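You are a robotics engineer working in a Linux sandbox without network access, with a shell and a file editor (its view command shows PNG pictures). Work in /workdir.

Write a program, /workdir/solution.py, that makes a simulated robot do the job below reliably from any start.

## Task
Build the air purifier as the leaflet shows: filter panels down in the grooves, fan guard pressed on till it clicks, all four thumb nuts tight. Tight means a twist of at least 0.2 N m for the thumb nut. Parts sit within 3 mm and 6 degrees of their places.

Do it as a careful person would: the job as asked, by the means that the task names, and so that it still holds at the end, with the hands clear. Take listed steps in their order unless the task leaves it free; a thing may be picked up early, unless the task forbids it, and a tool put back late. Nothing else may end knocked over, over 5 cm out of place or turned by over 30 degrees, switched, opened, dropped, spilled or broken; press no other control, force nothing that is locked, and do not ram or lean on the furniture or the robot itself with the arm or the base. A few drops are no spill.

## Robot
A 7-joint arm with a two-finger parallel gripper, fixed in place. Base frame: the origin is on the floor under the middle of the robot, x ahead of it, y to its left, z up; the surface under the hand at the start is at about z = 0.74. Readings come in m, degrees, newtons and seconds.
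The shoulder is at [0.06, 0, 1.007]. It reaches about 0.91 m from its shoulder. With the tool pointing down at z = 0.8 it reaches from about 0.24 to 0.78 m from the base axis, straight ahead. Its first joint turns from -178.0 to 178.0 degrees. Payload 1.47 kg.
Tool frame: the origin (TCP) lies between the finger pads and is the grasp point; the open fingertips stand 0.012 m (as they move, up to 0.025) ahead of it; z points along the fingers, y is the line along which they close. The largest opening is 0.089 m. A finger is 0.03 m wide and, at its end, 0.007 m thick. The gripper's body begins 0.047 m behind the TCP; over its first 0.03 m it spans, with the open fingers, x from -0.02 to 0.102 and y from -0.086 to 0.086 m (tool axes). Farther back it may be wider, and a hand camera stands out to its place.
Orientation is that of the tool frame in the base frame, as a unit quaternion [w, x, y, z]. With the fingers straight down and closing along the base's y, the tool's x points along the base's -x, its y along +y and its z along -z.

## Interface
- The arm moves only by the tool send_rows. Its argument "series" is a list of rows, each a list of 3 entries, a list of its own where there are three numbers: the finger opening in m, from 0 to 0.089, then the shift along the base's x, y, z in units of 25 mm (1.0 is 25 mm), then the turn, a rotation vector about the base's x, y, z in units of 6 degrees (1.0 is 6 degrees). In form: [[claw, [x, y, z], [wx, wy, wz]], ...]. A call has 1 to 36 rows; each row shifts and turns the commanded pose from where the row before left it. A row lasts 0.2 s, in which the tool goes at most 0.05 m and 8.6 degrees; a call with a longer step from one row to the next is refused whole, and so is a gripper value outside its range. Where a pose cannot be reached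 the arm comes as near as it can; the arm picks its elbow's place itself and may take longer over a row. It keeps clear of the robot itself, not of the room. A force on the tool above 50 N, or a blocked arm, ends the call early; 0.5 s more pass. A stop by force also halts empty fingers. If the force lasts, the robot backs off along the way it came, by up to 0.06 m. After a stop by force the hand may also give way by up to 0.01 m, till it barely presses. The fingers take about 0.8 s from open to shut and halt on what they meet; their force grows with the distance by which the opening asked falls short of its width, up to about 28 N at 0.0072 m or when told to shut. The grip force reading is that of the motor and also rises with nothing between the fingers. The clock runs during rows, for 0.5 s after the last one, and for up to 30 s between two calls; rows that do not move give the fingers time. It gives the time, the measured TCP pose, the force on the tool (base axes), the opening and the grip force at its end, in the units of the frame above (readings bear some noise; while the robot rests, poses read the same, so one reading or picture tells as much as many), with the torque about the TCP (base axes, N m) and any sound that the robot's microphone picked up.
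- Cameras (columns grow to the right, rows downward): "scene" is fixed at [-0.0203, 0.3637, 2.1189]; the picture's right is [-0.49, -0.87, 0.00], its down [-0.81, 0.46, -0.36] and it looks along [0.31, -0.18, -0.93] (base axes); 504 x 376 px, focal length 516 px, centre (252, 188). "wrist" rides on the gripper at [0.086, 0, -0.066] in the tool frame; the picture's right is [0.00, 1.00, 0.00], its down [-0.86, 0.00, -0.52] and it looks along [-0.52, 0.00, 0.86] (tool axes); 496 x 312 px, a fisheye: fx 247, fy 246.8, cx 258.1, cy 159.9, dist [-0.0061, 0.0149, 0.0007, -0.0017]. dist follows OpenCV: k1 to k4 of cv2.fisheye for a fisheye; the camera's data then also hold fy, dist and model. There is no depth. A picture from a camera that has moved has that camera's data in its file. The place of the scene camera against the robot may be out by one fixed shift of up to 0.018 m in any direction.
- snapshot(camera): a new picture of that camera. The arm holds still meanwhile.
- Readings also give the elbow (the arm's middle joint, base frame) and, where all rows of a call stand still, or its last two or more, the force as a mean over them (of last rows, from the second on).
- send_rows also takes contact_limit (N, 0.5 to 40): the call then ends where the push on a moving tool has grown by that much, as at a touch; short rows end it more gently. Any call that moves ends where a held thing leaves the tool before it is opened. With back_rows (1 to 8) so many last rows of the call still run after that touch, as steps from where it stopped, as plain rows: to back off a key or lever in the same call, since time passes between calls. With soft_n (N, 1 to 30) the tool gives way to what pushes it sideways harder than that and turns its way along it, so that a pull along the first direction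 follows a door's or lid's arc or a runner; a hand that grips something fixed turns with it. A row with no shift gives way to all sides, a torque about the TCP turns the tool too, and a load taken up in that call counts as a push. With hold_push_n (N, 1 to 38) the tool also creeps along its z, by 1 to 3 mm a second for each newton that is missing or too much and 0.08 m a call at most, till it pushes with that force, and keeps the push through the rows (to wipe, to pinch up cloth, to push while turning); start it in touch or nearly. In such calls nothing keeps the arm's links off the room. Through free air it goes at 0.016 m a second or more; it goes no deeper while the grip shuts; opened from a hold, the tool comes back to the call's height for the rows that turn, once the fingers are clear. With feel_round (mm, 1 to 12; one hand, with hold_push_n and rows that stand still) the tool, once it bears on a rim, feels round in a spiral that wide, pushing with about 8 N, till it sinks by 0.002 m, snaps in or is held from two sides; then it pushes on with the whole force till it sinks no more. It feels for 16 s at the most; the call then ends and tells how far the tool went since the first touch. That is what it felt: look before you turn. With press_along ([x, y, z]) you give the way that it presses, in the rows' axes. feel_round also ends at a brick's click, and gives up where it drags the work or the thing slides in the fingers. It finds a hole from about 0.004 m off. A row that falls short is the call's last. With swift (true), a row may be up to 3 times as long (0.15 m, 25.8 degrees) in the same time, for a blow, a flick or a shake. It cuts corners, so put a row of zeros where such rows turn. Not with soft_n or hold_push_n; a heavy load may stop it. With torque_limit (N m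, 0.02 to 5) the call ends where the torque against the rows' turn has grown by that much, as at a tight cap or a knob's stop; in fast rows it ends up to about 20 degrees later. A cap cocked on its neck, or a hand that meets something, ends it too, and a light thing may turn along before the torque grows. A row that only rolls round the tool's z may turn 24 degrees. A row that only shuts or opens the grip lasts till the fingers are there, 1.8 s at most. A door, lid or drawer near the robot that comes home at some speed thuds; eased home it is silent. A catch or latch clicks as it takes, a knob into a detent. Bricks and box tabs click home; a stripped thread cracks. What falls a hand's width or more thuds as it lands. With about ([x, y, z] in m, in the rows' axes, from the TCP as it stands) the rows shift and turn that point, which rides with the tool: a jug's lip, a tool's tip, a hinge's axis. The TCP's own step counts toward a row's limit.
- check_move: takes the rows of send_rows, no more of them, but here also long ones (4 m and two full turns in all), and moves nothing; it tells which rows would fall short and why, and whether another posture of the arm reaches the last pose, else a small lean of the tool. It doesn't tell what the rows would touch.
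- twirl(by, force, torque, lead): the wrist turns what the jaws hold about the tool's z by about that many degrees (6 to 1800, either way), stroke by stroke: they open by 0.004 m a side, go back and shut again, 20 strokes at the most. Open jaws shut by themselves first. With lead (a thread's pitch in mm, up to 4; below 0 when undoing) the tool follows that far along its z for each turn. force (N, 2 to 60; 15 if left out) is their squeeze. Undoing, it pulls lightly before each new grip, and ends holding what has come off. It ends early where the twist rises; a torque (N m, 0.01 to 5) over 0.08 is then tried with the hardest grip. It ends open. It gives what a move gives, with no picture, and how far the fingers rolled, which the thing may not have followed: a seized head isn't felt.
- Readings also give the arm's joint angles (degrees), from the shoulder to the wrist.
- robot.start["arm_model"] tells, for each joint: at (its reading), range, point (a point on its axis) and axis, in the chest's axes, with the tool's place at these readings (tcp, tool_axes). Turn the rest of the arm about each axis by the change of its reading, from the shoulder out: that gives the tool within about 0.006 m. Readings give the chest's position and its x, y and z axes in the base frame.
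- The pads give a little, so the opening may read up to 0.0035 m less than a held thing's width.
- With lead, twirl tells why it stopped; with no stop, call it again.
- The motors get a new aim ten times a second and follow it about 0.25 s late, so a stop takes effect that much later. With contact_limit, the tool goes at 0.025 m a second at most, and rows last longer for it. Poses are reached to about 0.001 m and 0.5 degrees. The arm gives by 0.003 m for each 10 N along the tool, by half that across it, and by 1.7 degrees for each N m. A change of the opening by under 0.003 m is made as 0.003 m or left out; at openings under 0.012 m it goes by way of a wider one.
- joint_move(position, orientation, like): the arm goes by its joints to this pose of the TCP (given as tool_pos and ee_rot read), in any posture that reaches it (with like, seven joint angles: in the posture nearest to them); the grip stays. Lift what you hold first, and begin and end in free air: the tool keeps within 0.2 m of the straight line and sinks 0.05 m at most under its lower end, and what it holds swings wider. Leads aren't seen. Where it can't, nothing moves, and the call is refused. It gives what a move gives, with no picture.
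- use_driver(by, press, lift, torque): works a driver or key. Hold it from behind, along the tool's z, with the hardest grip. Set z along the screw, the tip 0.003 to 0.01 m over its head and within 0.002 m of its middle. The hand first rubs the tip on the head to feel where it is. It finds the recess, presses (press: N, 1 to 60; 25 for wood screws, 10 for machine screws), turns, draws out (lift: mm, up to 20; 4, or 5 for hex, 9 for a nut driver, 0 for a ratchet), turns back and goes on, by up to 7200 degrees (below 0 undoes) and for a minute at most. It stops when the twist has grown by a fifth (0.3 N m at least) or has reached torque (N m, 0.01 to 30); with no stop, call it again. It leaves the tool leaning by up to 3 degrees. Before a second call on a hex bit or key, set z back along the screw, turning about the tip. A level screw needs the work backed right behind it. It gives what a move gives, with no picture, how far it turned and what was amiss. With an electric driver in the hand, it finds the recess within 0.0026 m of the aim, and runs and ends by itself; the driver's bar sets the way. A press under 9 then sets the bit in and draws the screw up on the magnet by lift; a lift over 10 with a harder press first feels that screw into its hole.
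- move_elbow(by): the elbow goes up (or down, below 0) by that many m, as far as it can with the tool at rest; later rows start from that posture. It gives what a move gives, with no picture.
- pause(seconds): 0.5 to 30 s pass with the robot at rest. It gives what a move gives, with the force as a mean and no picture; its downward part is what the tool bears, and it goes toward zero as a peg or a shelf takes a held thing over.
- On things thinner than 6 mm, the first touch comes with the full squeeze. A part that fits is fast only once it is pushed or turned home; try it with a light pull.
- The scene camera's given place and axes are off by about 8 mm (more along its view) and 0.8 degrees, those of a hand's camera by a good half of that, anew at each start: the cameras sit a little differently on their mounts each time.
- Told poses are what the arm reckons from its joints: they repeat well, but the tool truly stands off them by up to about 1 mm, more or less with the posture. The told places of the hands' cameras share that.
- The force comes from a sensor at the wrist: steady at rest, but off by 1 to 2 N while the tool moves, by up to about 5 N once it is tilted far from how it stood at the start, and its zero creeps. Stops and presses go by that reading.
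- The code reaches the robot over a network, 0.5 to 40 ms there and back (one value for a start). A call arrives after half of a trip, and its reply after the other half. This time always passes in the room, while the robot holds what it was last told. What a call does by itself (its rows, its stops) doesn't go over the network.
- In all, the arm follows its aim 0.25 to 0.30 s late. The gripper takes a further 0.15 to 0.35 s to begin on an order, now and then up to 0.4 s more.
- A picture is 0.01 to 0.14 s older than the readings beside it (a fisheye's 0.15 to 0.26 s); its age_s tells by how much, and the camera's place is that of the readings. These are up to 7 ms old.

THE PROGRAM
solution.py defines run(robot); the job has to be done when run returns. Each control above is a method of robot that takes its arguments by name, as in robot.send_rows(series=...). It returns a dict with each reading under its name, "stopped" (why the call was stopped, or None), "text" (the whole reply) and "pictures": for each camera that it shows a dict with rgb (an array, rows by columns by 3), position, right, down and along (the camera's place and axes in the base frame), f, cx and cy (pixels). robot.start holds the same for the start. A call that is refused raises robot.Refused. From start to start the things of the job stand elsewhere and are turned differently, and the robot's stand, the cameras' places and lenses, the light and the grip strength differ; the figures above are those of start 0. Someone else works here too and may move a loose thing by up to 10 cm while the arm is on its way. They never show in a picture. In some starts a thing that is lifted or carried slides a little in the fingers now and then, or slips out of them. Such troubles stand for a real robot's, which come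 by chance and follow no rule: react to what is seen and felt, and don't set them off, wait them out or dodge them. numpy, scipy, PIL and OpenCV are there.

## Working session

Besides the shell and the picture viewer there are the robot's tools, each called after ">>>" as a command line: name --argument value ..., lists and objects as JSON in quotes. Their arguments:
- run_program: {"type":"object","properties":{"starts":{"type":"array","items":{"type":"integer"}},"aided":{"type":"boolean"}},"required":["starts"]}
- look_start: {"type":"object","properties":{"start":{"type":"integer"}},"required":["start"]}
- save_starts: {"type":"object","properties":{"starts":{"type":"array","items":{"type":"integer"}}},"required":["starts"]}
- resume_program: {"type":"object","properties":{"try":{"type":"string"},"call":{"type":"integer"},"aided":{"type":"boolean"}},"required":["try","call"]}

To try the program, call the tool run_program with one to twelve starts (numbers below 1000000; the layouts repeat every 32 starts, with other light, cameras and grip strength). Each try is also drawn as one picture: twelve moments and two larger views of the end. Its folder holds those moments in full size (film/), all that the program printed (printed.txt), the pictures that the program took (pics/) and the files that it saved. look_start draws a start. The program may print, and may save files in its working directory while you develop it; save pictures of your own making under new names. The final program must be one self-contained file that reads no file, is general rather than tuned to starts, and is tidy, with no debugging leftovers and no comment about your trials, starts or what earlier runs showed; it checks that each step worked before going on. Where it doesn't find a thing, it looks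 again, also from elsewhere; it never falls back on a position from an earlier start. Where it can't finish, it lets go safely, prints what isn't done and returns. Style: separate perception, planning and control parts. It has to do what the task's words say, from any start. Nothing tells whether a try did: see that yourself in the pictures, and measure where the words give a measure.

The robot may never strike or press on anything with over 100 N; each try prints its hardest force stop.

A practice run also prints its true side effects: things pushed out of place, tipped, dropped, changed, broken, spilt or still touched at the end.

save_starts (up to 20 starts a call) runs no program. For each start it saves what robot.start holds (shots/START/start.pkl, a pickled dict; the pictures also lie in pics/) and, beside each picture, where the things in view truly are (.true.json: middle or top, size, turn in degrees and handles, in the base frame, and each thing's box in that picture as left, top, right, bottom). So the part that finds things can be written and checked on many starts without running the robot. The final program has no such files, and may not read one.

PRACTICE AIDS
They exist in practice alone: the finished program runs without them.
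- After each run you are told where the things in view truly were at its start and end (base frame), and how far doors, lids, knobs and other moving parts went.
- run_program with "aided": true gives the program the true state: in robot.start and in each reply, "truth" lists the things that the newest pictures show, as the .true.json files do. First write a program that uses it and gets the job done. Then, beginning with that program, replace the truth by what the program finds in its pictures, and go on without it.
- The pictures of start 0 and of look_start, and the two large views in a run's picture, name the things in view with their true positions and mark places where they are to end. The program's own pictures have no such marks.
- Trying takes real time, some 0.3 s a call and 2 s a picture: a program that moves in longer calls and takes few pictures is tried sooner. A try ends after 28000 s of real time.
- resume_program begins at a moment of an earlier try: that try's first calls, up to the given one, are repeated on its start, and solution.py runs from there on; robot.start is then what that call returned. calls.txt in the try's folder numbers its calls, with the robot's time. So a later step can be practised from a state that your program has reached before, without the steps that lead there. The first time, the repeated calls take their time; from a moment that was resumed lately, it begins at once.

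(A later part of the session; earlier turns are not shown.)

```bash
cd /workdir && cat src/80_builder.py
```

```text
# ======================================================================================
# Control: looking round, picking, carrying and building in
# ======================================================================================

NAMES = {"post": "corner posts", "panel": "filter panels", "deck": "fan deck", "fan": "fan unit",
         "guard": "fan guard", "nut": "thumb nuts"}          # in the leaflet's order
LOOKOUTS = ((0.48, 1.08), (0.56, 1.03), (0.38, 1.12))        # radius and height of the hand, for one survey after another
WHOLE_TABLE, SWEEP_RANGE = ((-0.35, -0.85), (1.05, 1.0)), 115
LIGHT_PUSH, HARDEST_PRESS = 3.0, 44.0
PUSH_IN = {"post": 5.0, "panel": 5.0}                        # these rub on their way down
SLACK, MOST_SLACK = {"nut": 0.0012}, 0.0033                  # how high a part that is down may seem, at once and after a search
STIFFNESS = np.array([4000.0, 4000.0, 2400.0])               # of the arm, in N/m
NUT_PITCH, NUT_TORQUE = 1.0, 0.28
MOST_TWIST = 3.5                                             # of a post on its rod, in degrees
SPARE_STEPS = 12
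CLEAR_HEIGHT = 1.03


class Mishap(Exception):
    """A step did not work; the place, if there is one, has to be looked over again."""

    def __init__(self, message, place=None):
        super().__init__(message)
        self.place = place


class Load:
    """A part in the hand: the grasp that was planned, and the tool's true pose in the part's frame."""

    def __init__(self, part, grasp, hold):
        self.part, self.grasp, self.hold = part, grasp, hold

    def at(self, tool):
        return self.part.at(tool @ inverse(self.hold))


class Builder:
    def __init__(self, robot):
        self.arm, self.scene, self.load = Arm(robot), Scene(), None
        self.finished, self.failed, self.surveys = [], [], 0

    # ---------------------------------------------------------------- moving and looking

    def relief(self, but=()):
        return Relief([part for part in self.scene.parts if part not in but] + self.scene.racks)

    def look(self):
        view = self.arm.look()
        if self.load:
            view.carried.append(self.load.at(view.tool))
        return view

    def check_load(self):
        if self.load and self.arm.width < 0.5 * self.load.grasp.width:
            lost, self.load = self.load.at(self.arm.tool), None
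            raise Mishap(f"the {lost.kind} has slipped out of the fingers", lost.middle)

    def go(self, target):
        """Takes the hand, with its load, to a pose over the table."""
        arm, target, points = self.arm, drawn_in(target), hand_points(round(self.arm.width, 3))
        if self.load:
            low, high = self.load.part.shape.extent
            points = np.vstack([points, apply(inverse(self.load.hold), box_points(low / MM, high / MM, 12))])
        for _ in range(2):
            stopped = arm.travel(plan_route(arm.aim, target, arm.wrist, points, self.relief(), bool(self.load)))
            trace(" go", state(arm, stopped))  #dbg
            self.check_load()
            if stopped:
                raise Mishap(f"the arm was stopped on its way: {stopped}", arm.tool[:3, 3])
            if not arm.short_of(target):
                break

    def look_from(self, angle, radius, height, wrist):
        self.straighten()
        tool = tool_down(at_bearing(angle, radius, height), angle + 180 + wrist)
        self.go(at_height(tool, least_height(tool, hand_points(OPEN), self.relief(), height)))
        if not self.load:
            self.arm.grip(OPEN)
        return self.look()

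    def look_over(self, place, height):
        """Pictures of a place from right above it, with the hand turned four ways."""
        way = np.sign(self.arm.wrist) or 1.0
        return [self.look_from(bearing(place), radius_of(place), height, way * wrist) for wrist in (130, 45, -45, -130)]

    def look_closely(self, part):
        return self.look_over(part.middle, part.corners[:, 2].max() + 0.06 + part.shape.radius)

    def straighten(self):
        if self.arm.wound and not self.load:
            angle = bearing(self.arm.aim[:3, 3])
            self.go(tool_down(at_bearing(angle, *UPRIGHT_ARM), angle + 180))
            self.arm.unwind()
            trace(" unwound", state(self.arm))  #dbg

    def sweep(self, radius, height):
        """Pictures of the whole table, taken on the way to one end of it and then to the other."""
        first, palette, views = bearing(self.arm.aim[:3, 3]), self.scene.palette, []
        angle, way = first, -np.sign(self.arm.wrist) or 1.0
        for way in (way, -way):
            for angle in np.arange(angle, way * max(SWEEP_RANGE, way * angle + 1), way * 18):
                views.append(self.look_from(angle, radius, height, -90 * way))
                palette.learn(views[-1])
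                ahead = [at_bearing(angle + way * more, out, TABLE) for more in (22, 26, 30) for out in np.arange(0.35, 0.8, 0.04)]
                if way * (angle - first) > -1 and not palette.table_shows(views[-1], np.array(ahead)):
                    break
        return views

    def look_round(self, place):
        """Pictures of a place from four sides."""
        angle, radius, way = bearing(place), radius_of(place), np.sign(self.arm.wrist) or 1.0
        return [self.look_from(angle + side * np.degrees(back / max(radius, 0.4)), np.clip(radius + out, 0.3, 0.6), 1.03, 90 * side)
                for side, back, out in ((way, 0.12, -0.06), (way, -0.02, 0.06), (-way, -0.02, 0.06), (-way, 0.12, -0.06))]

    def calibrate(self, base):
        """Finds how the camera truly sits by looking at the base from four sides; no views if it is not the base."""
        views, mount = self.look_over(base.position, 0.985), self.arm.mount
        fit = Fit([base], views, (), (20, 14, 8, 5, 3, 2), mount=mount)
        trace("calibration", fit.agreement, six(mount.error), versus(base))  #dbg
        if fit.agreement > 0.7:
            return views
        mount.error = np.eye(4)
        return []

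    def survey(self):
        """Looks over the whole table, each time from elsewhere, for the parts that are not known."""
        scene, views = self.scene, self.sweep(*LOOKOUTS[self.surveys % len(LOOKOUTS)])
        self.surveys += 1
        if scene.missing("base"):
            for base in find(Atlas(views, scene.palette, *WHOLE_TABLE), "base", 3, least=0.3 / self.surveys):
                close = self.calibrate(base) if scene.missing("base") and 0.25 < radius_of(base.position) < 0.66 else []
                if close:
                    scene.parts.append(base)
                    scene.note(base)
                    views += close
        if scene.missing("base"):
            raise Mishap("the base was not found")
        scene.take_in(views, *WHOLE_TABLE)
        trace("found", [(part.kind, versus(part)[9:24]) for part in scene.parts])  #dbg

    def review(self, place):
        """Looks again at what stands round a place."""
        views = self.look_round(place)
        if gap(place, self.scene.base.position) < 0.25:
            self.scene.find_assembly(views)
        self.scene.take_in(views, place - 0.36, place + 0.36)

    def locate_assembly(self, view):
        """Corrects the pose of what is built so far, with more pictures if the one does not fix it."""
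        views, over = [view], self.arm.aim
        aside = 0.07 * over[:3, 1] * np.sign((self.scene.base.position - over[:3, 3]) @ over[:3, 1] + 1e-6)
        for side in (1, -1, 0):
            if self.scene.correct_assembly(views, 0.0003):
                return
            if side:
                self.go(shifted(over, side * aside + 0.04 * EZ))
                views.append(self.look())
        if not self.scene.find_assembly(views + self.look_round(self.scene.base.position)):
            raise Mishap("the base is not where it was", self.scene.base.position)

    def locate_load(self):
        """Takes a picture and corrects how the part sits in the hand; returns the picture."""
        self.check_load()
        view = self.look()
        self.load.hold = inverse(self.scene.fit_held(view)) @ view.tool
        return view

    # ---------------------------------------------------------------- picking and putting down

    def plan(self, part, but=()):
        """The cost of taking a part, and the grasp for it, if some other parts were not there."""
        cost, grasp, part.pose = plan_grasp(part, self.scene.free_seats(part.kind), self.relief([part, *but]), self.failed)
        return cost, grasp

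    def choose(self, kind):
        """The loose part to take next, and the grasp for it: one of the kind, or one that is in the way of that."""
        scene = self.scene
        part = min(scene.loose(kind), key=lambda each: min(self.plan(each)[0], 99) - 100 * scene.on_base(each))
        if part.doubtful and not scene.reconsider(part, self.look_closely(part)):
            raise Mishap(f"there is no {kind} where there seemed to be one", part.middle)
        cost, grasp = self.plan(part)
        trace(kind, cost, part.position * 1000, "tilt", tilt_of(part.pose), "lean", grasp and np.degrees(lean_of(part.pose @ grasp.hold)))  #dbg
        if grasp:
            return part, grasp
        near = sorted((each for each in scene.loose() if each is not part), key=lambda each: gap(each.middle, part.middle))
        for count, other in enumerate(near[:4] if part.doubtful else ()):
            if self.plan(part, near[:count + 1])[1] and self.plan(other)[1]:
                trace("in the way", other.kind, other.position * 1000)  #dbg
                return other, self.plan(other)[1]
        part.doubtful = True
        raise Mishap(f"no {kind} can be reached", part.position)

    def pick(self, part, grasp):
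        arm, scene = self.arm, self.scene

        def over(clearance):
            return backed_off(part.pose @ grasp.hold, part, clearance)

        def give_up(reason):
            part.doubtful = True
            self.failed.append(part.pose @ grasp.hold)
            arm.grip(grasp.opening)
            arm.move(over(0.02), step=0.01)
            raise Mishap(f"the fingers did not {reason} the {part.kind}", part.position)

        self.straighten()
        arm.grip(grasp.opening)
        self.go(over(0.014))
        if not scene.confirm(part, [self.look()], (10, 6, 3, 2)):
            give_up("find")
        arm.move(over(0.006), rest=0)
        stopped = arm.follow(line(arm.aim, part.pose @ grasp.hold, 0.004), rest=1, contact_limit=4)
        trace(" down", state(arm, stopped))  #dbg
        if stopped or arm.short_of(part.pose @ grasp.hold) or scene.confirm(part, [self.look()]) is False:
            give_up("get round")
        arm.grip(0.0)
        trace(" shut", state(arm))  #dbg
        if not -0.004 < arm.width - grasp.width < 0.005 + 0.025 * grasp.misfit:
            give_up("close on")
        scene.parts.remove(part)
        self.load = Load(part, grasp, grasp.squeezed(inverse(part.pose) @ arm.tool))
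        trace("  hold", diff(self.load.hold, grasp.hold), versus(self.load.at(arm.tool)))  #dbg

    def let_go(self, place):
        """Opens the fingers, draws them off and takes the part as standing at the place."""
        arm, part, grasp = self.arm, self.load.part, self.load.grasp
        self.load, part.pose = None, place
        self.scene.parts.append(part)
        arm.grip(grasp.opening)
        arm.move(backed_off(arm.aim, part, 0.02), step=0.01)
        return part

    def put_down(self):
        """Stands the load on a free spot of the table, well within reach."""
        arm, load = self.arm, self.load
        seats = self.scene.free_seats(load.part.kind)
        place = free_spot(load.at(arm.tool), load.hold, load.grasp, self.scene.spots(), seats, self.relief())
        if place is None:
            raise Mishap(f"there is no free spot for the {load.part.kind}")
        self.go(shifted(place @ load.hold, 0.025 * EZ))
        self.locate_load()
        arm.move(shifted(place @ load.hold, 0.022 * EZ))
        stopped = arm.lower(0.032)
        trace(" put down", state(arm, stopped))  #dbg
        self.check_load()
        self.let_go(shifted(place, (TABLE - load.part.at(place).lowest) * EZ))

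    # ---------------------------------------------------------------- building in

    def insert(self):
        """Carries the load to the best free seat and lowers it in."""
        arm, scene, load, kind = self.arm, self.scene, self.load, self.load.part.kind
        cost, seat, yaw = best_placing(kind, load.hold, load.grasp, scene.free_seats(kind), self.relief())
        if cost == np.inf:
            return self.put_down()

        def place():
            return scene.free_seats(kind)[seat] @ upright(0, 0, RESTS_AT[kind], yaw)

        def over(clearance):
            return shifted(place() @ load.hold, (ENTRY[kind] - RESTS_AT[kind] + clearance) * EZ)

        self.go(over(0.022))
        self.locate_assembly(self.locate_load())
        if gap(arm.aim[:3, 3], over(0)[:3, 3]) > 0.02:
            self.go(over(0.022))
        arm.move(over(0.010))
        self.locate_load()
        arm.move(over(0.004), rest=3)
        if not self.work_in(place()):
            arm.move(shifted(arm.aim, (over(0.02)[2, 3] - arm.aim[2, 3]) * EZ), step=0.004)
            raise Mishap(f"the {kind} did not go in", scene.base.position)
        part = self.let_go(place())
        part.seat, part.doubtful = seat, False
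        self.inspect(part)

    def work_in(self, place):
        """Lowers the load onto its place. Where it catches, slides it about under a light push till it sinks."""
        arm, load = self.arm, self.load
        unloaded, lowest, centre, stroke = arm.force, np.inf, np.zeros(3), 0
        while stroke < len(STROKES) and gap(load.at(arm.tool).position, place[:3, 3]) < 0.012:
            if arm.force[2] - unloaded[2] < LIGHT_PUSH / 2:
                stopped = arm.lower(load.at(arm.aim).position[2] - place[2, 3] + 0.004, PUSH_IN.get(load.part.kind, LIGHT_PUSH))
                trace(" lowered", state(arm, stopped))  #dbg
            self.check_load()
            if arm.tool[2, 3] < lowest - 0.002:
                wedged = self.give_way(unloaded, 1.5)
                aimed = inverse(place) @ load.at(arm.aim).pose
                lowest, centre, stroke = arm.tool[2, 3], np.array([*aimed[:2, 3], yaw_of(aimed)]), 0
                if self.is_down(place, SLACK.get(load.part.kind, MOST_SLACK)):
                    return True
                if wedged:
                    continue
            elif stroke % 8 == 7 and self.is_down(place, MOST_SLACK):
                return True
            x, y, yaw = centre + STROKES[stroke]
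            target = place @ upright(x, y, 0, yaw) @ load.hold
            self.slide(target, unloaded)
            centre[:2] += 0.5 * ((arm.aim[:3, 3] - target[:3, 3]) @ place[:3, :2])
            stroke += 1
        return False

    def is_down(self, place, slack):
        """Whether the load is as low as its place, allowing that it may have slid in the fingers."""
        def height():
            return self.load.at(self.arm.tool).corners[::2, 2].max() - place[2, 3]

        if height() < 0.03:
            self.locate_load()
        trace(" height", height() * 1000)  #dbg
        return height() < slack and (self.load.part.kind != "nut" or self.held_sideways())

    def slide(self, target, unloaded):
        """Slides the load to a pose over the target under a light push, and gives way to what blocks it."""
        arm, load = self.arm, self.load
        deeper = (LIGHT_PUSH - arm.force[2] + unloaded[2]) / STIFFNESS[2]
        if abs(deeper) > 0.0004:
            arm.follow([shifted(arm.aim, -np.clip(deeper, -0.002, 0.0015) * EZ)])
        target = shifted(target, (load.at(arm.aim).position[2] - load.at(target).position[2]) * EZ)
        stopped = arm.follow(line(arm.aim, target, 0.0006, 0.3), rest=2, contact_limit=3.5)
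        trace("  slide", arm.force - unloaded, state(arm, stopped))  #dbg
        self.give_way(unloaded, 2.5)

    def give_way(self, unloaded, least):
        """Yields to a sideways push on the tool if it is that hard, and tells so."""
        sideways = (self.arm.force - unloaded) * (1, 1, 0)
        if np.linalg.norm(sideways) > least:
            self.arm.follow([shifted(self.arm.aim, sideways / STIFFNESS)], rest=2)
            trace("   gave way", self.arm.force - unloaded)  #dbg
        return np.linalg.norm(sideways) > least

    def held_sideways(self):
        """Whether something holds the load from two sides, as a rod does a nut."""
        arm, middle, pushes = self.arm, self.arm.aim, []
        for side in (1, -1):
            arm.follow(line(arm.aim, shifted(middle, side * 0.0021 * middle[:3, 1]), 0.0007), rest=3)
            pushes.append(arm.force @ middle[:3, 1])
        arm.follow(line(arm.aim, middle, 0.0007), rest=2)
        trace("  sideways", np.array(pushes), state(arm))  #dbg
        return pushes[1] - pushes[0] > 3.0

    def inspect(self, part):
        """Checks that a part sits in its place, from more sides if one picture does not show so."""
        def shown_by(views):
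            self.scene.correct_assembly(views, 0.0005)
            return self.scene.sits(part, views)

        if (part.doubtful or not shown_by([self.look()])) and not shown_by(self.look_closely(part)):
            self.scene.parts.remove(part)
            raise Mishap(f"the {part.kind} does not sit in its place", part.position)
        part.doubtful = False

    def square(self, post):
        """Turns a post back on its rod by a light push of a finger's flat back."""
        arm = self.arm
        ready, face = plan_squaring(post, self.scene.base, self.relief())
        arm.grip(0.0)
        self.go(shifted(ready, 0.035 * EZ))
        if not arm.follow(line(arm.aim, ready, 0.004), rest=2, contact_limit=4):
            arm.follow(line(arm.aim, shifted(ready, -0.011 * face), 0.0005), contact_limit=2)
            trace(" squared", (arm.tool[:3, 3] - ready[:3, 3]) @ face * 1000, state(arm))  #dbg
            arm.move(ready)
        arm.move(shifted(ready, 0.035 * EZ), step=0.01)

    def square_posts(self):
        """Looks whether the posts have been turned on their rods, and sets them square."""
        scene = self.scene
        for _ in range(3):
            views = self.look_over(scene.base.position, 1.0)
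            if not scene.correct_assembly(views, 0.0005) and not scene.find_assembly(views):
                raise Mishap("the base is not where it was", scene.base.position)
            turned = [post for post in scene.all("post") if abs(scene.twist_of(post, views)) > MOST_TWIST]
            if not turned:
                return
            for post in turned:
                self.square(post)

    def come_over(self, part, height):
        """Takes the upright hand to a height over a built-in part, turned as suits the arm, and finds the part anew."""
        arm, grasp = self.arm, GRASPS[part.kind][0]
        if gap(arm.aim[:3, 3], part.position) > 0.005 or arm.wound:
            self.straighten()
            yaw = best_placing(part.kind, grasp.hold, grasp, {0: part.pose}, self.relief(but=[part]))[2]
            self.go(backed_off(part.pose @ upright(0, 0, 0, yaw) @ grasp.hold, part, 0.02))
            arm.grip(grasp.opening)
            self.scene.correct_assembly([self.look()], 0.0005)
        return tool_down(part.position + height * EZ, tool_yaw(arm.aim))

    def press(self, guard):
        """Presses on the guard's knob, harder and harder, till it clicks."""
        arm = self.arm
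        knob = self.come_over(guard, guard.shape.extent[1][2] + fingertip_reach(0.0))
        arm.grip(0.0)
        arm.move(shifted(knob, 0.008 * EZ), rest=3)
        unloaded = arm.force
        arm.sounds.clear()
        arm.lower(0.012, 4)
        for _ in range(30):
            push = arm.force - unloaded
            trace(" press", state(arm))  #dbg
            if any(arm.sounds) or push[2] > HARDEST_PRESS or (arm.reading["stopped"] and push[2] > 20):
                break
            arm.follow([shifted(arm.aim, 0.7 * push * (1, 1, 0) / STIFFNESS - EZ * (0.003 if push[2] < 30 else 0.0015))], rest=2)
        arm.move(shifted(knob, 0.03 * EZ), step=0.008)
        if not any(arm.sounds):
            raise Mishap("the guard did not click")

    def tighten(self, nut):
        """Screws down a nut that sits on its rod, till the twist has risen to the torque."""
        arm, stopped = self.arm, None
        arm.grip(GRASPS["nut"][0].opening)
        round_it = self.come_over(nut, fingertip_reach(0.026) + 0.0035)
        arm.move(shifted(round_it, 0.018 * EZ))
        if arm.follow(line(arm.aim, round_it, 0.004), rest=1, contact_limit=4):
            arm.move(shifted(round_it, 0.03 * EZ), step=0.01)
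            raise Mishap("the fingers did not get round the nut", nut.position)
        for _ in range(5):
            if not stopped:
                stopped = arm.twirl(by=1440, lead=NUT_PITCH, torque=NUT_TORQUE)
                trace(" twirl", arm.reading["fingers rolled"], arm.reading["strokes"], state(arm), stopped)  #dbg
        arm.grip(GRASPS["nut"][0].opening)
        arm.move(shifted(arm.aim, 0.035 * EZ), step=0.01)
        if "rose to the torque" not in (stopped or ""):
            self.scene.parts.remove(nut)
            raise Mishap(f"the nut did not get tight: {stopped}", nut.position)

    def fasten(self, part):
        """Presses or screws home a part that needs it, and checks that it has gone down."""
        if part.doubtful:
            self.inspect(part)
        if part.kind in ("guard", "nut"):
            (self.press if part.kind == "guard" else self.tighten)(part)
            part.pose = shifted(part.pose, -RESTS_AT[part.kind] * EZ)
            self.inspect(part)
        self.finished.append(part)

    # ---------------------------------------------------------------- the whole job

    def done(self, kind):
        return sum(part in self.finished for part in self.scene.all(kind)) == len(SEATS[kind])

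    def next_step(self, kind):
        scene = self.scene
        checkpoint(self, kind)  #dbg
        unfastened = [part for part in scene.all(kind) if part.seat is not None and part not in self.finished]
        if unfastened:
            self.fasten(unfastened[0])
        elif not scene.loose(kind):
            self.survey()
            if not scene.loose(kind) and scene.free_seats(kind):
                raise Mishap(f"no {kind} was found")
        else:
            if kind == "deck":
                self.square_posts()
            part, grasp = self.choose(kind)
            self.pick(part, grasp)
            (self.insert if grasp.firm and part.kind == kind else self.put_down)()

    def recover(self, mishap):
        """Frees the hand and looks at what has become of things."""
        trace("MISHAP", mishap)  #dbg
        try:
            if self.load:
                self.load.part.doubtful = True
                self.put_down()
            if mishap.place is not None and not self.scene.missing("base"):
                self.review(mishap.place)
        except Mishap as further:
            if self.load:
                raise
            self.recover(further)

    def build(self):
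        for kind in NAMES:
            steps, last = 0, "it took too many steps"
            while not self.done(kind):
                steps += 1
                if steps > 3 * len(SEATS[kind]) + SPARE_STEPS:
                    raise Mishap(last)
                try:
                    self.next_step(kind)
                except Mishap as mishap:
                    last = str(mishap)
                    self.recover(mishap)

    def withdraw(self):
        """Sets down what the hand still holds, if need be right below it, and takes the hand clear."""
        arm = self.arm
        if self.load:
            try:
                self.put_down()
            except Mishap:
                if self.load:
                    arm.lower(self.load.at(arm.aim).lowest - TABLE + 0.015)
                    self.let_go(self.load.at(arm.tool).pose)
        arm.move(at_height(arm.aim, max(arm.aim[2, 3], CLEAR_HEIGHT)))
```

```bash
cd /workdir && cat src/45_scene.py src/70_arm.py; ls runs | tail -30; tail -40 runs/026_start128/out.txt
```

```text
# ======================================================================================
# Perception: keeping track of the parts
# ======================================================================================

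COUNTS = {"base": 1, "leaflet": 1, "deck": 1, "guard": 1, "panel": 4, "fan": 1, "post": 4, "nut": 4}
# How a part may shift in the fingers: across the line along which they close, along it, and upward.
IN_FINGERS = {"panel": np.array([0.0005, 0.0001, 0.005, 1e-5, 0.03, 1e-5]),
              "deck": np.array([0.0005, 0.0005, 0.005, 0.04, 0.04, 0.01])}
SLIDES = {"post": 0.028, "panel": 0.022, "deck": 0.019}      # how far down, before it is out of them
ON_ROD = np.array([0.0007, 0.0007, 1e-5, 1e-5, 1e-5, 0.2])
IN_SEAT = np.array([0.0007, 0.0007, 0.005, 1e-5, 1e-5, 0.01])


def prior(found, expected):
    """Of two poses that a picture cannot tell apart, the one nearer to where it is expected weighs more."""
    return 1 - 15 * np.linalg.norm(found[:3, 3] - expected[:3, 3])


class Scene:
    """The parts that are on the table or built in. Phantoms are what a close look has shown not to be a part."""

    def __init__(self):
        self.parts, self.phantoms, self.racks, self.places, self.palette = [], [], [], [], Palette()
        self.table = None

    def all(self, kind):
        return [part for part in self.parts if part.kind == kind]

    def loose(self, kind=None):
        return [part for part in self.parts if part.seat is None and part.kind in SEATS and kind in (None, part.kind)]

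    def missing(self, kind):
        return COUNTS[kind] - len(self.all(kind))

    @property
    def base(self):
        return self.all("base")[0]

    @property
    def assembly(self):
        return [self.base] + [part for part in self.parts if part.seat is not None]

    def without(self, part):
        return [other for other in self.parts if other is not part]

    def on_base(self, part):
        return gap(part.middle, self.base.position) < 0.11

    def free_seats(self, kind):
        taken = [part.seat for part in self.all(kind)]
        return {number: self.base.pose @ seat for number, seat in enumerate(SEATS[kind]) if number not in taken}

    def spots(self):
        """Points that must be table, since they lie among places where parts have stood, away from fallen parts."""
        hull = cv2.convexHull(np.array(self.places, np.float32))
        grid = product(np.arange(-0.3, 0.8, 0.025), np.arange(-0.7, 0.7, 0.025))
        spots = [np.array(spot) for spot in grid if within(hull, spot) > 0] + self.places
        return [spot for spot in spots if all(gap(spot, part.middle) > 0.15 for part in self.loose() if part.doubtful)]

    def take_in(self, views, low, high):
        """Checks the loose parts against the views, and looks in the area for those that are missing."""
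        for part in self.loose():
            if self.confirm(part, nearest_views(views, part, 3)) is False:
                self.parts.remove(part)
        atlas, untouched = Atlas(views, self.palette, low, high), self.table is None
        if untouched:
            self.table = atlas.table_outline(self.base.corners[:, :2])
        atlas.add(self.parts + self.racks)
        for search, kind in product((self.find_standing, self.find_seated, self.find_fallen), COUNTS):
            found = search(atlas, kind) if self.missing(kind) else []
            found = [part for part in found if not any(same_pose(part, other, 0.005) for other in self.phantoms)][:self.missing(kind)]
            atlas.add(found)
            self.parts += found
            for part in found:
                part.doubtful = not (untouched and search == self.find_standing)
                if not part.doubtful:
                    self.note(part)

    def note(self, part):
        """Keeps what a part that stands as it should tells about the table and the rack."""
        if part.kind != "leaflet":
            self.places.append(part.position[:2])
        if part.kind == "panel":
            self.racks.append(Part("rack", part.pose))

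    def reconsider(self, part, views):
        """Finds anew, from close views, how a part lies; tells whether it is there at all."""
        atlas = Atlas(views, self.palette, part.middle - 0.1, part.middle + 0.1)
        atlas.add(self.without(part) + self.racks)
        found = [other for other in find_anyhow(atlas, part.kind, self.table, 0.55, [part.pose])
                 if gap(other.middle, part.middle) < 0.02 + part.shape.radius]
        if found:
            part.pose = found[0].pose
        else:
            self.parts.remove(part)
            self.phantoms.append(part)
        trace(" examined", part.kind, len(found), part.middle * 1000, versus(part))  #dbg
        return bool(found)

    def find_standing(self, atlas, kind):
        return find(atlas, kind, self.missing(kind) + sum(other.kind == kind for other in self.phantoms))

    def find_seated(self, atlas, kind):
        found, first_open = [], next((each for each in SEATS if self.free_seats(each)), None)
        for number, place in self.free_seats(kind).items() if kind == first_open else ():
            part = Part(kind, shifted(place, RESTS_AT[kind] * EZ))
            if self.sits(part, nearest_views(atlas.views, part, 4), 0.62):
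                part.seat = number
                found.append(part)
        return found

    def find_fallen(self, atlas, kind):
        return find_anyhow(atlas, kind, self.table, 0.45) if kind in SEATS else []

    def confirm(self, part, views, reaches=(6, 4, 2, 2)):
        """Corrects a part's place on the table by the views; False if it is not there, None if they do not tell."""
        trials, spread = [part.at(part.pose), part.at(part.pose)], ON_TABLE * (0.25, 0.25, 1, 1, 1, 0.4)
        fits = [Fit([trial], views, self.without(part), reach, spread, pose(part.middle))
                for trial, reach in zip(trials, (reaches, (3, 2, 2)))]
        fit, trial = max(zip(fits, trials), key=lambda pair: pair[0].agreeing)
        trace("  confirm", part.kind, fit.agreement, fit.expected, diff(trial.pose, part.pose), versus(trial))  #dbg
        if fit.expected < 20:
            return None
        if fit.agreement < 0.42:
            return False
        part.pose = trial.pose
        return True

    def sits(self, part, views, least=0.5):
        """Whether the views show the part in its pose, and not above it."""
        trials = [part.at(shifted(part.pose, rise * EZ)) for rise in (0.0, 0.004, 0.008)]
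        fits = [Fit([trial], views, self.without(part), (4, 3, 2), IN_SEAT) for trial in trials]
        fit, trial = max(zip(fits, trials), key=lambda pair: pair[0].agreeing * prior(pair[1].pose, part.pose))
        trace("  sits", part.kind, fit.agreement, fit.expected, diff(trial.pose, part.pose), versus(trial))  #dbg
        return fit.agreement > least and trial.position[2] - part.position[2] < 0.003

    def twist_of(self, post, views):
        """By how many degrees the views show a built-in post turned on its rod."""
        trials = [post.at(post.pose @ upright(0, 0, 0, yaw)) for yaw in (0, 6, -6)]
        fits = [Fit([trial], views, self.without(post), (4, 3, 2), ON_ROD) for trial in trials]
        fit, trial = max(zip(fits, trials), key=lambda pair: pair[0].agreeing)
        trace("  twist", fit.agreement, fit.expected, diff(trial.pose, post.pose), versus(trial))  #dbg
        return yaw_of(inverse(post.pose) @ trial.pose)

    def fit_assembly(self, views, reaches=(6, 4, 2, 2), spread=NEAR_BY, motion=np.eye(4)):
        """Fits what is built so far as one body; returns the fit and the motion that it asks for."""
        motion = shifted(motion, (TABLE - (motion @ self.base.pose)[2, 3]) * EZ)
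        copies = [part.at(motion @ part.pose) for part in self.assembly]
        lead = [part for part in copies if part.kind in ("deck", "guard", "nut")] or copies
        others = copies + [part for part in self.parts if part not in self.assembly]
        before = lead[0].pose
        fit = Fit(lead, views, others, reaches, spread)
        trace("  assembly", fit.agreement, fit.expected, fit.doubt * 1000, diff(lead[0].pose, before), versus(lead[0]))  #dbg
        return fit, lead[0].pose @ inverse(before) @ motion

    def correct_assembly(self, views, doubt):
        """Corrects the pose of what is built so far if the views fix it that well, and tells so."""
        fit, motion = self.fit_assembly(views)
        return fit.doubt < doubt and self.move_assembly(fit, motion)

    def find_assembly(self, views):
        """Looks for what is built so far round its last place; tells whether it was found."""
        lead = ([part for part in self.assembly if part.kind == "deck"] or [self.base])[0]
        atlas = Atlas(views, self.palette, lead.position - 0.3, lead.position + 0.3)
        motions = [np.eye(4)]
        for _, guess in atlas.candidates(lead.kind, 5, lead.position[2]):
            turned = wrap(yaw_of(guess) - yaw_of(lead.pose), 90) + yaw_of(lead.pose)
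            motions.append(upright(*guess[:3, 3], turned) @ inverse(lead.pose))
        fits = [self.fit_assembly(views, (14, 8, 5, 3, 2), ON_TABLE, motion) for motion in motions]
        return self.move_assembly(*max(fits, key=lambda result: result[0].agreement))

    def move_assembly(self, fit, motion):
        if fit.agreement > 0.55:
            for part in self.assembly:
                part.pose = motion @ part.pose
        return fit.agreement > 0.55

    def fit_held(self, view):
        """The pose of the part in the hand, which may have slid down in the fingers."""
        held = view.carried[1]
        start, results = held.pose, []
        about = upright(*apply(view.tool, 0.015 * EZ), azimuth(view.tool[:3, 1]) - 90)
        for slide in np.arange(0, SLIDES.get(held.kind, 0.013), 0.003):
            held.pose = shifted(start, -slide * EZ)
            fit = Fit([held], [view], self.parts, (5, 3, 2, 2), IN_FINGERS.get(held.kind, UP_OR_DOWN), about)
            results.append((fit.agreeing * prior(held.pose, start), fit.agreement, held.pose))
            if fit.agreement > 0.8:
                break
        _, agreement, best = max(results, key=lambda result: result[0])
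        held.pose = best if agreement > 0.45 else start
        trace("  held", len(results), agreement, fit.expected, diff(held.pose, start), versus(held))  #dbg
        return held.pose

# ======================================================================================
# Control: the arm, the gripper and the wrist camera
# ======================================================================================

OPEN = 0.089
UPRIGHT_ARM = (0.478, 1.08)                       # the hand's radius and height with which the upper arm stands upright
PLAIN_ARM = (0.508, 1.08)                         # the same a little farther out
PLAIN_JOINTS = (5.5, 0.0, 92.0, 0.0, 82.0)        # the second to the sixth joint there


class Arm:
    """Sends poses as rows and keeps track of the pose that the robot has been told."""

    def __init__(self, robot):
        self.robot, self.reading = robot, robot.start
        self.aim, self.checks = self.tool, 1
        self.opening, self.sounds = OPEN, []
        self.mount = Mount(inverse(self.tool) @ camera_pose(robot.start["pictures"]["wrist"]))

    @property
    def tool(self):
        w, x, y, z = self.reading["ee_rot"]
        return pose(self.reading["tool_pos"], Rotation.from_quat([x, y, z, w]).as_matrix())

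    @property
    def width(self):
        return self.reading["width"]

    @property
    def force(self):
        return np.array(self.reading.get("mean force", self.reading["ft_force"]))

    @property
    def wrist(self):
        """The hand's turn from the middle of its range, on the side where the last joint is."""
        joint = self.reading["joint angles"][6]
        return wrap(wrist_angle(self.aim) + joint) - joint

    @property
    def wound(self):
        """Whether the first and the third joint have turned far against each other, which shortens the reach."""
        return abs(self.reading["joint angles"][2]) > 50

    def unwind(self):
        """Turns those joints back; the upper arm has to stand upright."""
        angle = bearing(self.aim[:3, 3])
        self.reading = self.robot.joint_move(position=at_bearing(angle, *PLAIN_ARM).tolist(), orientation=self.reading["ee_rot"],
                                             like=np.array([angle, *PLAIN_JOINTS, -wrist_angle(self.aim)]).tolist())
        self.lose_track()

    def look(self):
        return View(self.robot.snapshot(camera="wrist")["pictures"]["wrist"], self.mount, self.width)

    def follow(self, poses, rest=0, **options):
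        """Goes through the poses and rests for some rows; tells why it was stopped, if it was."""
        poses = list(poses)
        poses += [poses[-1] if poses else self.aim] * rest
        for first in range(0, len(poses), 36):
            rows, aims = [], [self.aim]
            for target in poses[first:first + 36]:
                shift = np.round(target[:3, 3] - aims[-1][:3, 3], 4)
                rotation = np.round(np.degrees(rotvec(target @ inverse(aims[-1]))), 1)
                if np.abs(shift).max() < 1.5e-4 and np.abs(rotation).max() < 0.15:
                    shift, rotation = np.zeros(3), np.zeros(3)
                rows.append([float(self.opening), (shift / 0.025).tolist(), (rotation / 6).tolist()])
                aims.append(pose(aims[-1][:3, 3] + shift, turn(np.radians(rotation)) @ aims[-1][:3, :3]))
            self.reading = self.robot.send_rows(series=rows, **options)
            self.aim, stopped = aims[-1], self.reading["stopped"]
            self.sounds.append(str(self.reading.get("heard", "")))
            touch = re.match(r"stopped in row (\d+).*lies on the row's line", stopped or "")
            if "soft_n" in options or "hold_push_n" in options or (stopped and not touch):
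                self.lose_track()
            elif touch:
                self.aim = nearest_between(aims[int(touch[1]) - 1], aims[int(touch[1])], self.tool)
            elif "out of reach" in self.reading["text"]:
                self.lose_track()
            if stopped:
                return stopped
        return None

    def short_of(self, target):
        return np.linalg.norm(self.tool[:3, 3] - target[:3, 3]) > 0.004

    def lose_track(self):
        self.aim, self.checks = self.tool, 0

    def regain_track(self):
        """In free air the tool stands where it was told to, which corrects the record of that."""
        self.checks = min(self.checks + 1, 3)
        off = self.tool @ inverse(self.aim)
        self.aim = pose(self.aim[:3, 3] + (self.tool[:3, 3] - self.aim[:3, 3]) / self.checks,
                        turn(rotvec(off) / self.checks) @ self.aim[:3, :3])

    def move(self, target, step=0.03, rest=1, **options):
        """A straight move in free air."""
        stopped = self.follow(line(self.aim, target, step), rest, **options)
        self.regain_track()
        return stopped

    def travel(self, path):
        """Follows a path through free air, and puts the elbow back up if it has swung aside."""
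        poses = [step for a, b in zip(path, path[1:]) for step in line(a, b, 0.03, 8.3)]
        stopped = self.follow(poses, rest=2)
        if not stopped:
            self.regain_track()
            if abs(np.sin(np.radians(self.reading["joint angles"][1:3])).prod()) > 0.3:
                trace(" elbow", state(self))  #dbg
                self.reading = self.robot.move_elbow(by=0.2)
                trace("   now", state(self))  #dbg
        return stopped

    def lower(self, way, limit=3.0):
        """Goes straight down by so much, or till the push grows by the limit; tells if it touched."""
        return self.follow(line(self.aim, shifted(self.aim, -way * EZ), 0.002), contact_limit=limit)

    def grip(self, opening):
        if opening != self.opening:
            self.opening = opening
            self.follow([], rest=2)

    def twirl(self, **options):
        self.reading = self.robot.twirl(**options)
        self.lose_track()
        self.opening = self.width
        return self.reading["stopped"]
024_start64
024_start65
024_start66
024_start67
024_start68
024_start69
024_start70
024_start71
024_start72
024_start74
024_start76
024_start77
025_start100
025_start101
025_start102
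025_start103
025_start104
025_start105
025_start96
025_start97
025_start98
025_start99
026_start106
026_start107
026_start108
026_start109
026_start110
026_start111
026_start128
026_start131
  assembly 0.13 942 0.51 [14.6 8.9 -0.0 -0.0 0.0 9.1] vs truth 224.8 -57.5 -0.3 yaw 29.1 tilt 0.0/0
  assembly 0.20 935 0.33 [3.6 -0.1 -0.0 0.0 0.0 3.6] vs truth 228.8 -45.4 -0.3 yaw 35.6 tilt 0.0/0
  confirm guard 0.00 0 [0.0 0.0 0.0 -0.0 -0.0 -0.0] vs truth -0.4 1.7 -0.7 yaw 0.0 tilt 0.0/0
  confirm fan 1.00 295 [-0.1 -0.2 -0.0 0.0 0.0 0.0] vs truth -0.0 -0.5 0.6 yaw 0.0 tilt 0.0/0
  confirm nut 0.66 144 [-0.4 -0.1 -0.0 0.0 -0.0 -0.0] vs truth -0.5 1.2 -0.0 yaw 0.0 tilt 0.0/0
  confirm nut 0.67 145 [-0.2 0.6 -0.0 -0.0 0.0 0.0] vs truth -0.3 1.3 -0.0 yaw 0.0 tilt 0.0/0
  confirm nut 0.61 131 [-0.6 0.8 -0.0 -0.0 0.0 0.0] vs truth -0.8 3.1 -0.0 yaw 0.0 tilt 0.0/0
  confirm nut 0.73 56 [0.0 3.9 -0.0 -0.0 0.0 0.0] vs truth 1.2 6.5 -0.0 yaw 0.0 tilt 0.0/0
  confirm deck 0.70 56 [-0.2 -0.9 -0.0 0.0 -0.0 -0.1] vs truth 261.3 -40.0 -134.4 yaw 37.8 tilt 0.0/0
STEP deck 473
 go #474 t1149 z260.5 off[0.3 0.3 0.3] F[-0.1 0.3 -0.0] w88.8 j[22 -4 -2 130]  
 go #476 t1152 z260.0 off[0.1 -0.0 0.0] F[0.1 0.4 0.3] w88.8 j[24 -4 -4 45]  
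 go #478 t1156 z259.9 off[0.1 0.4 -0.0] F[-0.1 0.1 0.3] w88.8 j[26 -4 -5 -44]  
 go #480 t1160 z260.0 off[-0.4 -0.0 -0.0] F[-0.1 0.1 0.4] w88.8 j[27 -4 -7 -129]  
  assembly 0.13 1893 0.16 [0.0 -0.3 -0.4 0.0 0.0 0.1] vs truth 0.3 -0.7 -0.6 yaw 0.6 tilt 0.0/0
  assembly 0.13 1889 0.16 [0.0 -0.3 -0.0 0.0 0.0 0.1] vs truth 0.3 -0.7 -0.3 yaw 0.6 tilt 0.0/0
  assembly 0.08 791 0.94 [11.0 8.6 -0.0 0.0 -0.0 5.5] vs truth 227.3 -87.7 -0.3 yaw 43.5 tilt 0.0/0
  assembly 0.13 1638 0.19 [0.9 3.7 0.0 -0.0 0.0 -1.1] vs truth 4.1 135.4 -0.2 yaw -5.1 tilt 0.0/0
  assembly 0.10 1468 0.27 [-1.0 -0.2 0.0 -0.0 -0.0 3.4] vs truth -69.8 104.4 -0.2 yaw -0.6 tilt 0.0/0
  assembly 0.11 1588 0.20 [-5.5 -4.1 -0.0 -0.0 0.0 -1.0] vs truth -32.3 97.6 -0.3 yaw -5.0 tilt 0.0/0
  assembly 0.11 1658 0.22 [-3.3 -0.8 0.0 -0.0 -0.0 -0.9] vs truth -24.1 -124.1 -0.2 yaw -4.9 tilt 0.0/0
MISHAP the base is not where it was
 go #482 t1169 z290.1 off[0.4 -0.0 0.0] F[-0.1 0.2 0.3] w88.8 j[35 -16 0 -90]  
 go #484 t1173 z289.9 off[-0.2 0.1 -0.1] F[0.1 0.2 0.4] w88.8 j[26 6 -9 -90]  
 go #486 t1179 z289.5 off[0.4 -0.4 -0.3] F[-0.0 -0.0 0.0] w88.8 j[34 7 -12 88]  
 go #488 t1182 z290.0 off[-0.1 0.2 -0.0] F[-0.2 0.0 0.4] w88.8 j[29 -18 -21 96]  
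  assembly 0.24 1904 0.14 [-0.1 -0.0 -0.0 -0.0 -0.0 -0.0] vs truth 0.2 -0.4 -0.3 yaw 0.5 tilt 0.0/0
  assembly 0.12 1848 0.23 [2.0 -5.0 0.0 -0.0 -0.0 -1.6] vs truth 17.2 24.7 -0.2 yaw 0.4 tilt 0.0/0
  assembly 0.24 1905 0.14 [2.9 -0.0 -0.0 -0.0 -0.0 -1.5] vs truth 0.2 -0.4 -0.3 yaw 0.5 tilt 0.0/0
  assembly 0.10 883 0.78 [10.8 4.9 -0.0 0.0 -0.0 -0.7] vs truth 227.0 -94.4 -0.3 yaw 37.3 tilt 0.0/0
  assembly 0.15 946 0.49 [14.2 9.9 -0.0 -0.0 0.0 9.6] vs truth 224.4 -56.4 -0.3 yaw 29.6 tilt 0.0/0
  assembly 0.16 925 0.33 [3.5 0.7 0.0 0.0 0.0 2.7] vs truth 228.7 -44.6 -0.2 yaw 34.7 tilt 0.0/0
  confirm guard 0.00 0 [0.0 0.0 0.0 -0.0 -0.0 -0.0] vs truth -0.4 1.7 -0.7 yaw 0.0 tilt 0.0/0
  confirm fan 1.00 294 [0.0 0.2 -0.0 0.0 -0.0 0.0] vs truth 0.0 -0.3 0.6 yaw 0.0 tilt 0.0/0
  confirm nut 0.68 145 [0.3 -0.2 -0.0 0.0 0.0 -0.0] vs truth -0.2 1.0 -0.0 yaw 0.0 tilt 0.0/0
  confirm nut 0.69 145 [0.2 0.1 -0.0 -0.0 -0.0 -0.0] vs truth -0.1 1.4 -0.0 yaw 0.0 tilt 0.0/0
  confirm nut 0.60 131 [0.4 -0.7 -0.0 -0.0 0.0 0.0] vs truth -0.4 2.4 -0.0 yaw 0.0 tilt 0.0/0
  confirm nut 0.72 54 [-0.1 -0.7 0.0 -0.0 0.0 0.0] vs truth 1.1 5.8 -0.0 yaw 0.0 tilt 0.0/0
  confirm deck 0.79 56 [-1.2 0.4 -0.0 0.0 -0.0 0.5] vs truth 260.1 -39.6 -134.4 yaw 38.3 tilt 0.0/0
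cpu 260.56
```

```bash
cd /workdir && grep -n "MISHAP\|STEP\|DROP\|examined\|found" runs/026_start128/out.txt | head -80; ls runs/026_start128 | head -20; cat mkresume.py; cat exp/dbg.py | head -80
```

```text
1:STEP post 0
48:found [('base', '0.1 -0.1 -0.3 y'), ('leaflet', ''), ('deck', '0.7 -0.1 -0.4 y'), ('guard', '1.6 -0.8 -0.7 y'), ('panel', '-1.1 0.1 0.4 ya'), ('panel', '-0.3 1.0 0.4 ya'), ('panel', '-0.7 1.0 0.4 ya'), ('panel', '-0.8 0.6 0.4 ya'), ('fan', '-0.1 -0.5 0.7 y'), ('post', '-1.0 1.2 0.1 ya'), ('post', '-1.1 0.2 0.0 ya'), ('post', '-1.0 0.2 0.0 ya'), ('post', '0.4 0.6 0.0 yaw'), ('nut', '-0.4 0.0 -0.0 y'), ('nut', '-0.1 -0.2 -0.0 '), ('nut', '-0.2 0.7 -0.0 y'), ('nut', '0.2 0.4 -0.0 ya')]
49:STEP post 36
57:FORCED DROP post 3 20 [341.4 276.3 763.5]
68:STEP post 57
69:STEP post 57
77:FORCED DROP post 4 27 [450.9 506.5 778.2]
79:MISHAP the post has slipped out of the fingers
100:STEP post 76
158: examined post 1 [450.7 507.0 785.0] vs truth -0.3 1.0 -0.0 yaw 0.4 tilt 0.0/0
175:STEP post 103
176:STEP post 103
193:STEP post 120
194:STEP post 120
211:STEP post 137
212:STEP panel 137
235:STEP panel 164
236:STEP panel 164
253:STEP panel 182
254:STEP panel 182
271:STEP panel 199
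272:STEP panel 199
291:STEP panel 217
292:STEP deck 217
315:FORCED DROP deck 21 22 [487.1 153.3 898.9]
317:MISHAP the deck has slipped out of the fingers
339:STEP deck 261
351:MISHAP the base is not where it was
369:STEP deck 277
381:MISHAP the base is not where it was
399:STEP deck 293
411:MISHAP the base is not where it was
429:STEP deck 309
441:MISHAP the base is not where it was
459:STEP deck 325
471:MISHAP the base is not where it was
491:STEP deck 343
503:MISHAP the base is not where it was
521:STEP deck 359
533:MISHAP the base is not where it was
551:STEP deck 375
563:MISHAP the base is not where it was
581:STEP deck 391
593:MISHAP the base is not where it was
611:STEP deck 407
623:MISHAP the base is not where it was
641:STEP deck 423
653:MISHAP the base is not where it was
671:STEP deck 439
683:MISHAP the base is not where it was
703:STEP deck 457
715:MISHAP the base is not where it was
733:STEP deck 473
745:MISHAP the base is not where it was
calls.txt
ck.pkl
film
film.png
log.pkl
out.txt
pics
printed.txt
solution.py
import sys,pickle,base64
ck=[c for c in pickle.load(open(f'runs/{sys.argv[1]}/ck.pkl','rb')) if c['call']==int(sys.argv[2])][-1]
ck['pal']=(ck['pal'][0],[s[::20] for s in ck['pal'][1]])
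open('exp/resume.py','w').write('''import base64 as _b64
_ST=_pickle.loads(_b64.b64decode(%r))
_binit=Builder.__init__
def _bi(s,robot):
    if 'wrist' not in robot.start['pictures']: robot.start=robot.snapshot(camera='wrist')
    _binit(s,robot); c=_ST; a=s.arm; a.aim=c['aim']; a.opening=c['opening']; a.mount.error=c['error']; a.mount.told=c['told']; s.surveys=1
    for k,p,seat,fin,*d in c['parts']:
        q=Part(k,p); q.seat=seat; q.doubtful=bool(d and d[0]); s.scene.parts.append(q)
        if fin: s.finished.append(q)
    s.scene.racks=[Part('rack',p) for p in c['racks']]; s.scene.places=list(c['places']); s.scene.table=c.get('table',np.array([[[0.2,-0.7]],[[0.9,-0.7]],[[0.9,0.7]],[[0.2,0.7]]],np.float32)); s.scene.palette.table,s.scene.palette.samples=c['pal']
    _CALLS[0]=c['call']
Builder.__init__=_bi
'''%base64.b64encode(pickle.dumps(ck)))
import pickle as _pickle, time as _time, traceback as _tb
_KIND={'purifier base':'base','corner post':'post','filter panel':'panel','fan deck':'deck','fan unit':'fan','fan guard':'guard','thumb nut':'nut'}
_OUT=[]; _LOG=[]; _TRUTH=[[]]
def trace(*a):
    if _OUT: print(*[(' '.join('%.1f'%v for v in x).join('[]') if isinstance(x,np.ndarray) else '%.2f'%x if isinstance(x,(float,np.floating)) else x) for x in a],file=_OUT[0],flush=True)
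def six(m): return np.r_[m[:3,3]*1000,np.degrees(rotvec(m))]
def diff(a,b): return np.r_[(a[:3,3]-b[:3,3])*1000,np.degrees(rotvec(a@inverse(b)))]
def versus(part):
    c=part.middle; T=[t for t in _TRUTH[0] if _KIND.get(t['name'])==part.kind]
    if not T: return ''
    t=min(T,key=lambda t:np.linalg.norm(np.array(t['centre'])-c))
    return 'vs truth %.1f %.1f %.1f yaw %.1f tilt %.1f/%d'%(*((c-np.array(t['centre']))*1000),0 if part.kind in ROUND else wrap(yaw_of(part.pose)-t['yaw'],90),tilt_of(part.pose),t['tilt'])
def state(a,stop=None):
    return '#%d t%d z%.1f off[%.1f %.1f %.1f] F[%.1f %.1f %.1f] w%.1f j[%d %d %d %d] %s %s'%(_CALLS[0],a.reading['time_s'],(a.tool[2,3]-TABLE)*1000,*diff(a.tool,a.aim)[:3],*a.force,a.width*1000,*(a.reading['joint angles'][k] for k in (0,1,2,6)),(stop or '').replace('the force on the tool changed by as much as was asked','touch').split('; the commanded')[0][:110],a.reading.get('heard',''))
_CALLS=[0]
class _Spy:
    def __init__(s,r): s.r=r; s.start=r.start; s.Refused=r.Refused; _TRUTH[0]=r.start.get('truth',[])
    def __getattr__(s,n):
        def f(**k):
            out=getattr(s.r,n)(**k); _CALLS[0]+=1
            if out.get('truth'): _TRUTH[0]=out['truth']
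            if out.get('heard'): trace('HEARD',out['heard'],_CALLS[0])
            return out
        return f
_look=Builder.look
def _logged_look(s):
    v=_look(s); _B[:]=[s]
    _LOG.append(dict(call=_CALLS[0],rgb=v.rgb.astype(np.uint8),told=v.told,width=s.arm.width,truth=_TRUTH[0],parts=[(p.kind,p.pose.copy(),p.seat) for p in s.scene.parts],held=[(p.kind,p.pose.copy()) for p in v.carried[1:]]))
    return v
_B=[]; Builder.look=_logged_look
_run=run
def run(robot):
    _OUT.append(open('out.txt','w')); t0=_time.process_time()
    try: _run(_Spy(robot))
    except Exception: trace(_tb.format_exc()); print('CRASH')
    finally:
        trace('cpu',_time.process_time()-t0)
        if _B:
            m=_B[0].arm.mount; pic={k:v for k,v in robot.start['pictures']['wrist'].items() if k!='rgb'}
            _pickle.dump(dict(log=_LOG,told=m.told,error=m.error,pic=pic),open('log.pkl','wb'))
_CK=[]
def checkpoint(b,kind):
    a=b.arm; trace('STEP',kind,_CALLS[0])
    _CK.append(dict(call=_CALLS[0],kind=kind,aim=a.aim,opening=a.opening,error=a.mount.error,told=a.mount.told,parts=[(p.kind,p.pose,p.seat,p in b.finished,p.doubtful) for p in b.scene.parts],racks=[p.pose for p in b.scene.racks],places=list(b.scene.places),table=b.scene.table,pal=(b.scene.palette.table,list(b.scene.palette.samples))))
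    _pickle.dump(_CK,open('ck.pkl','wb'))
```

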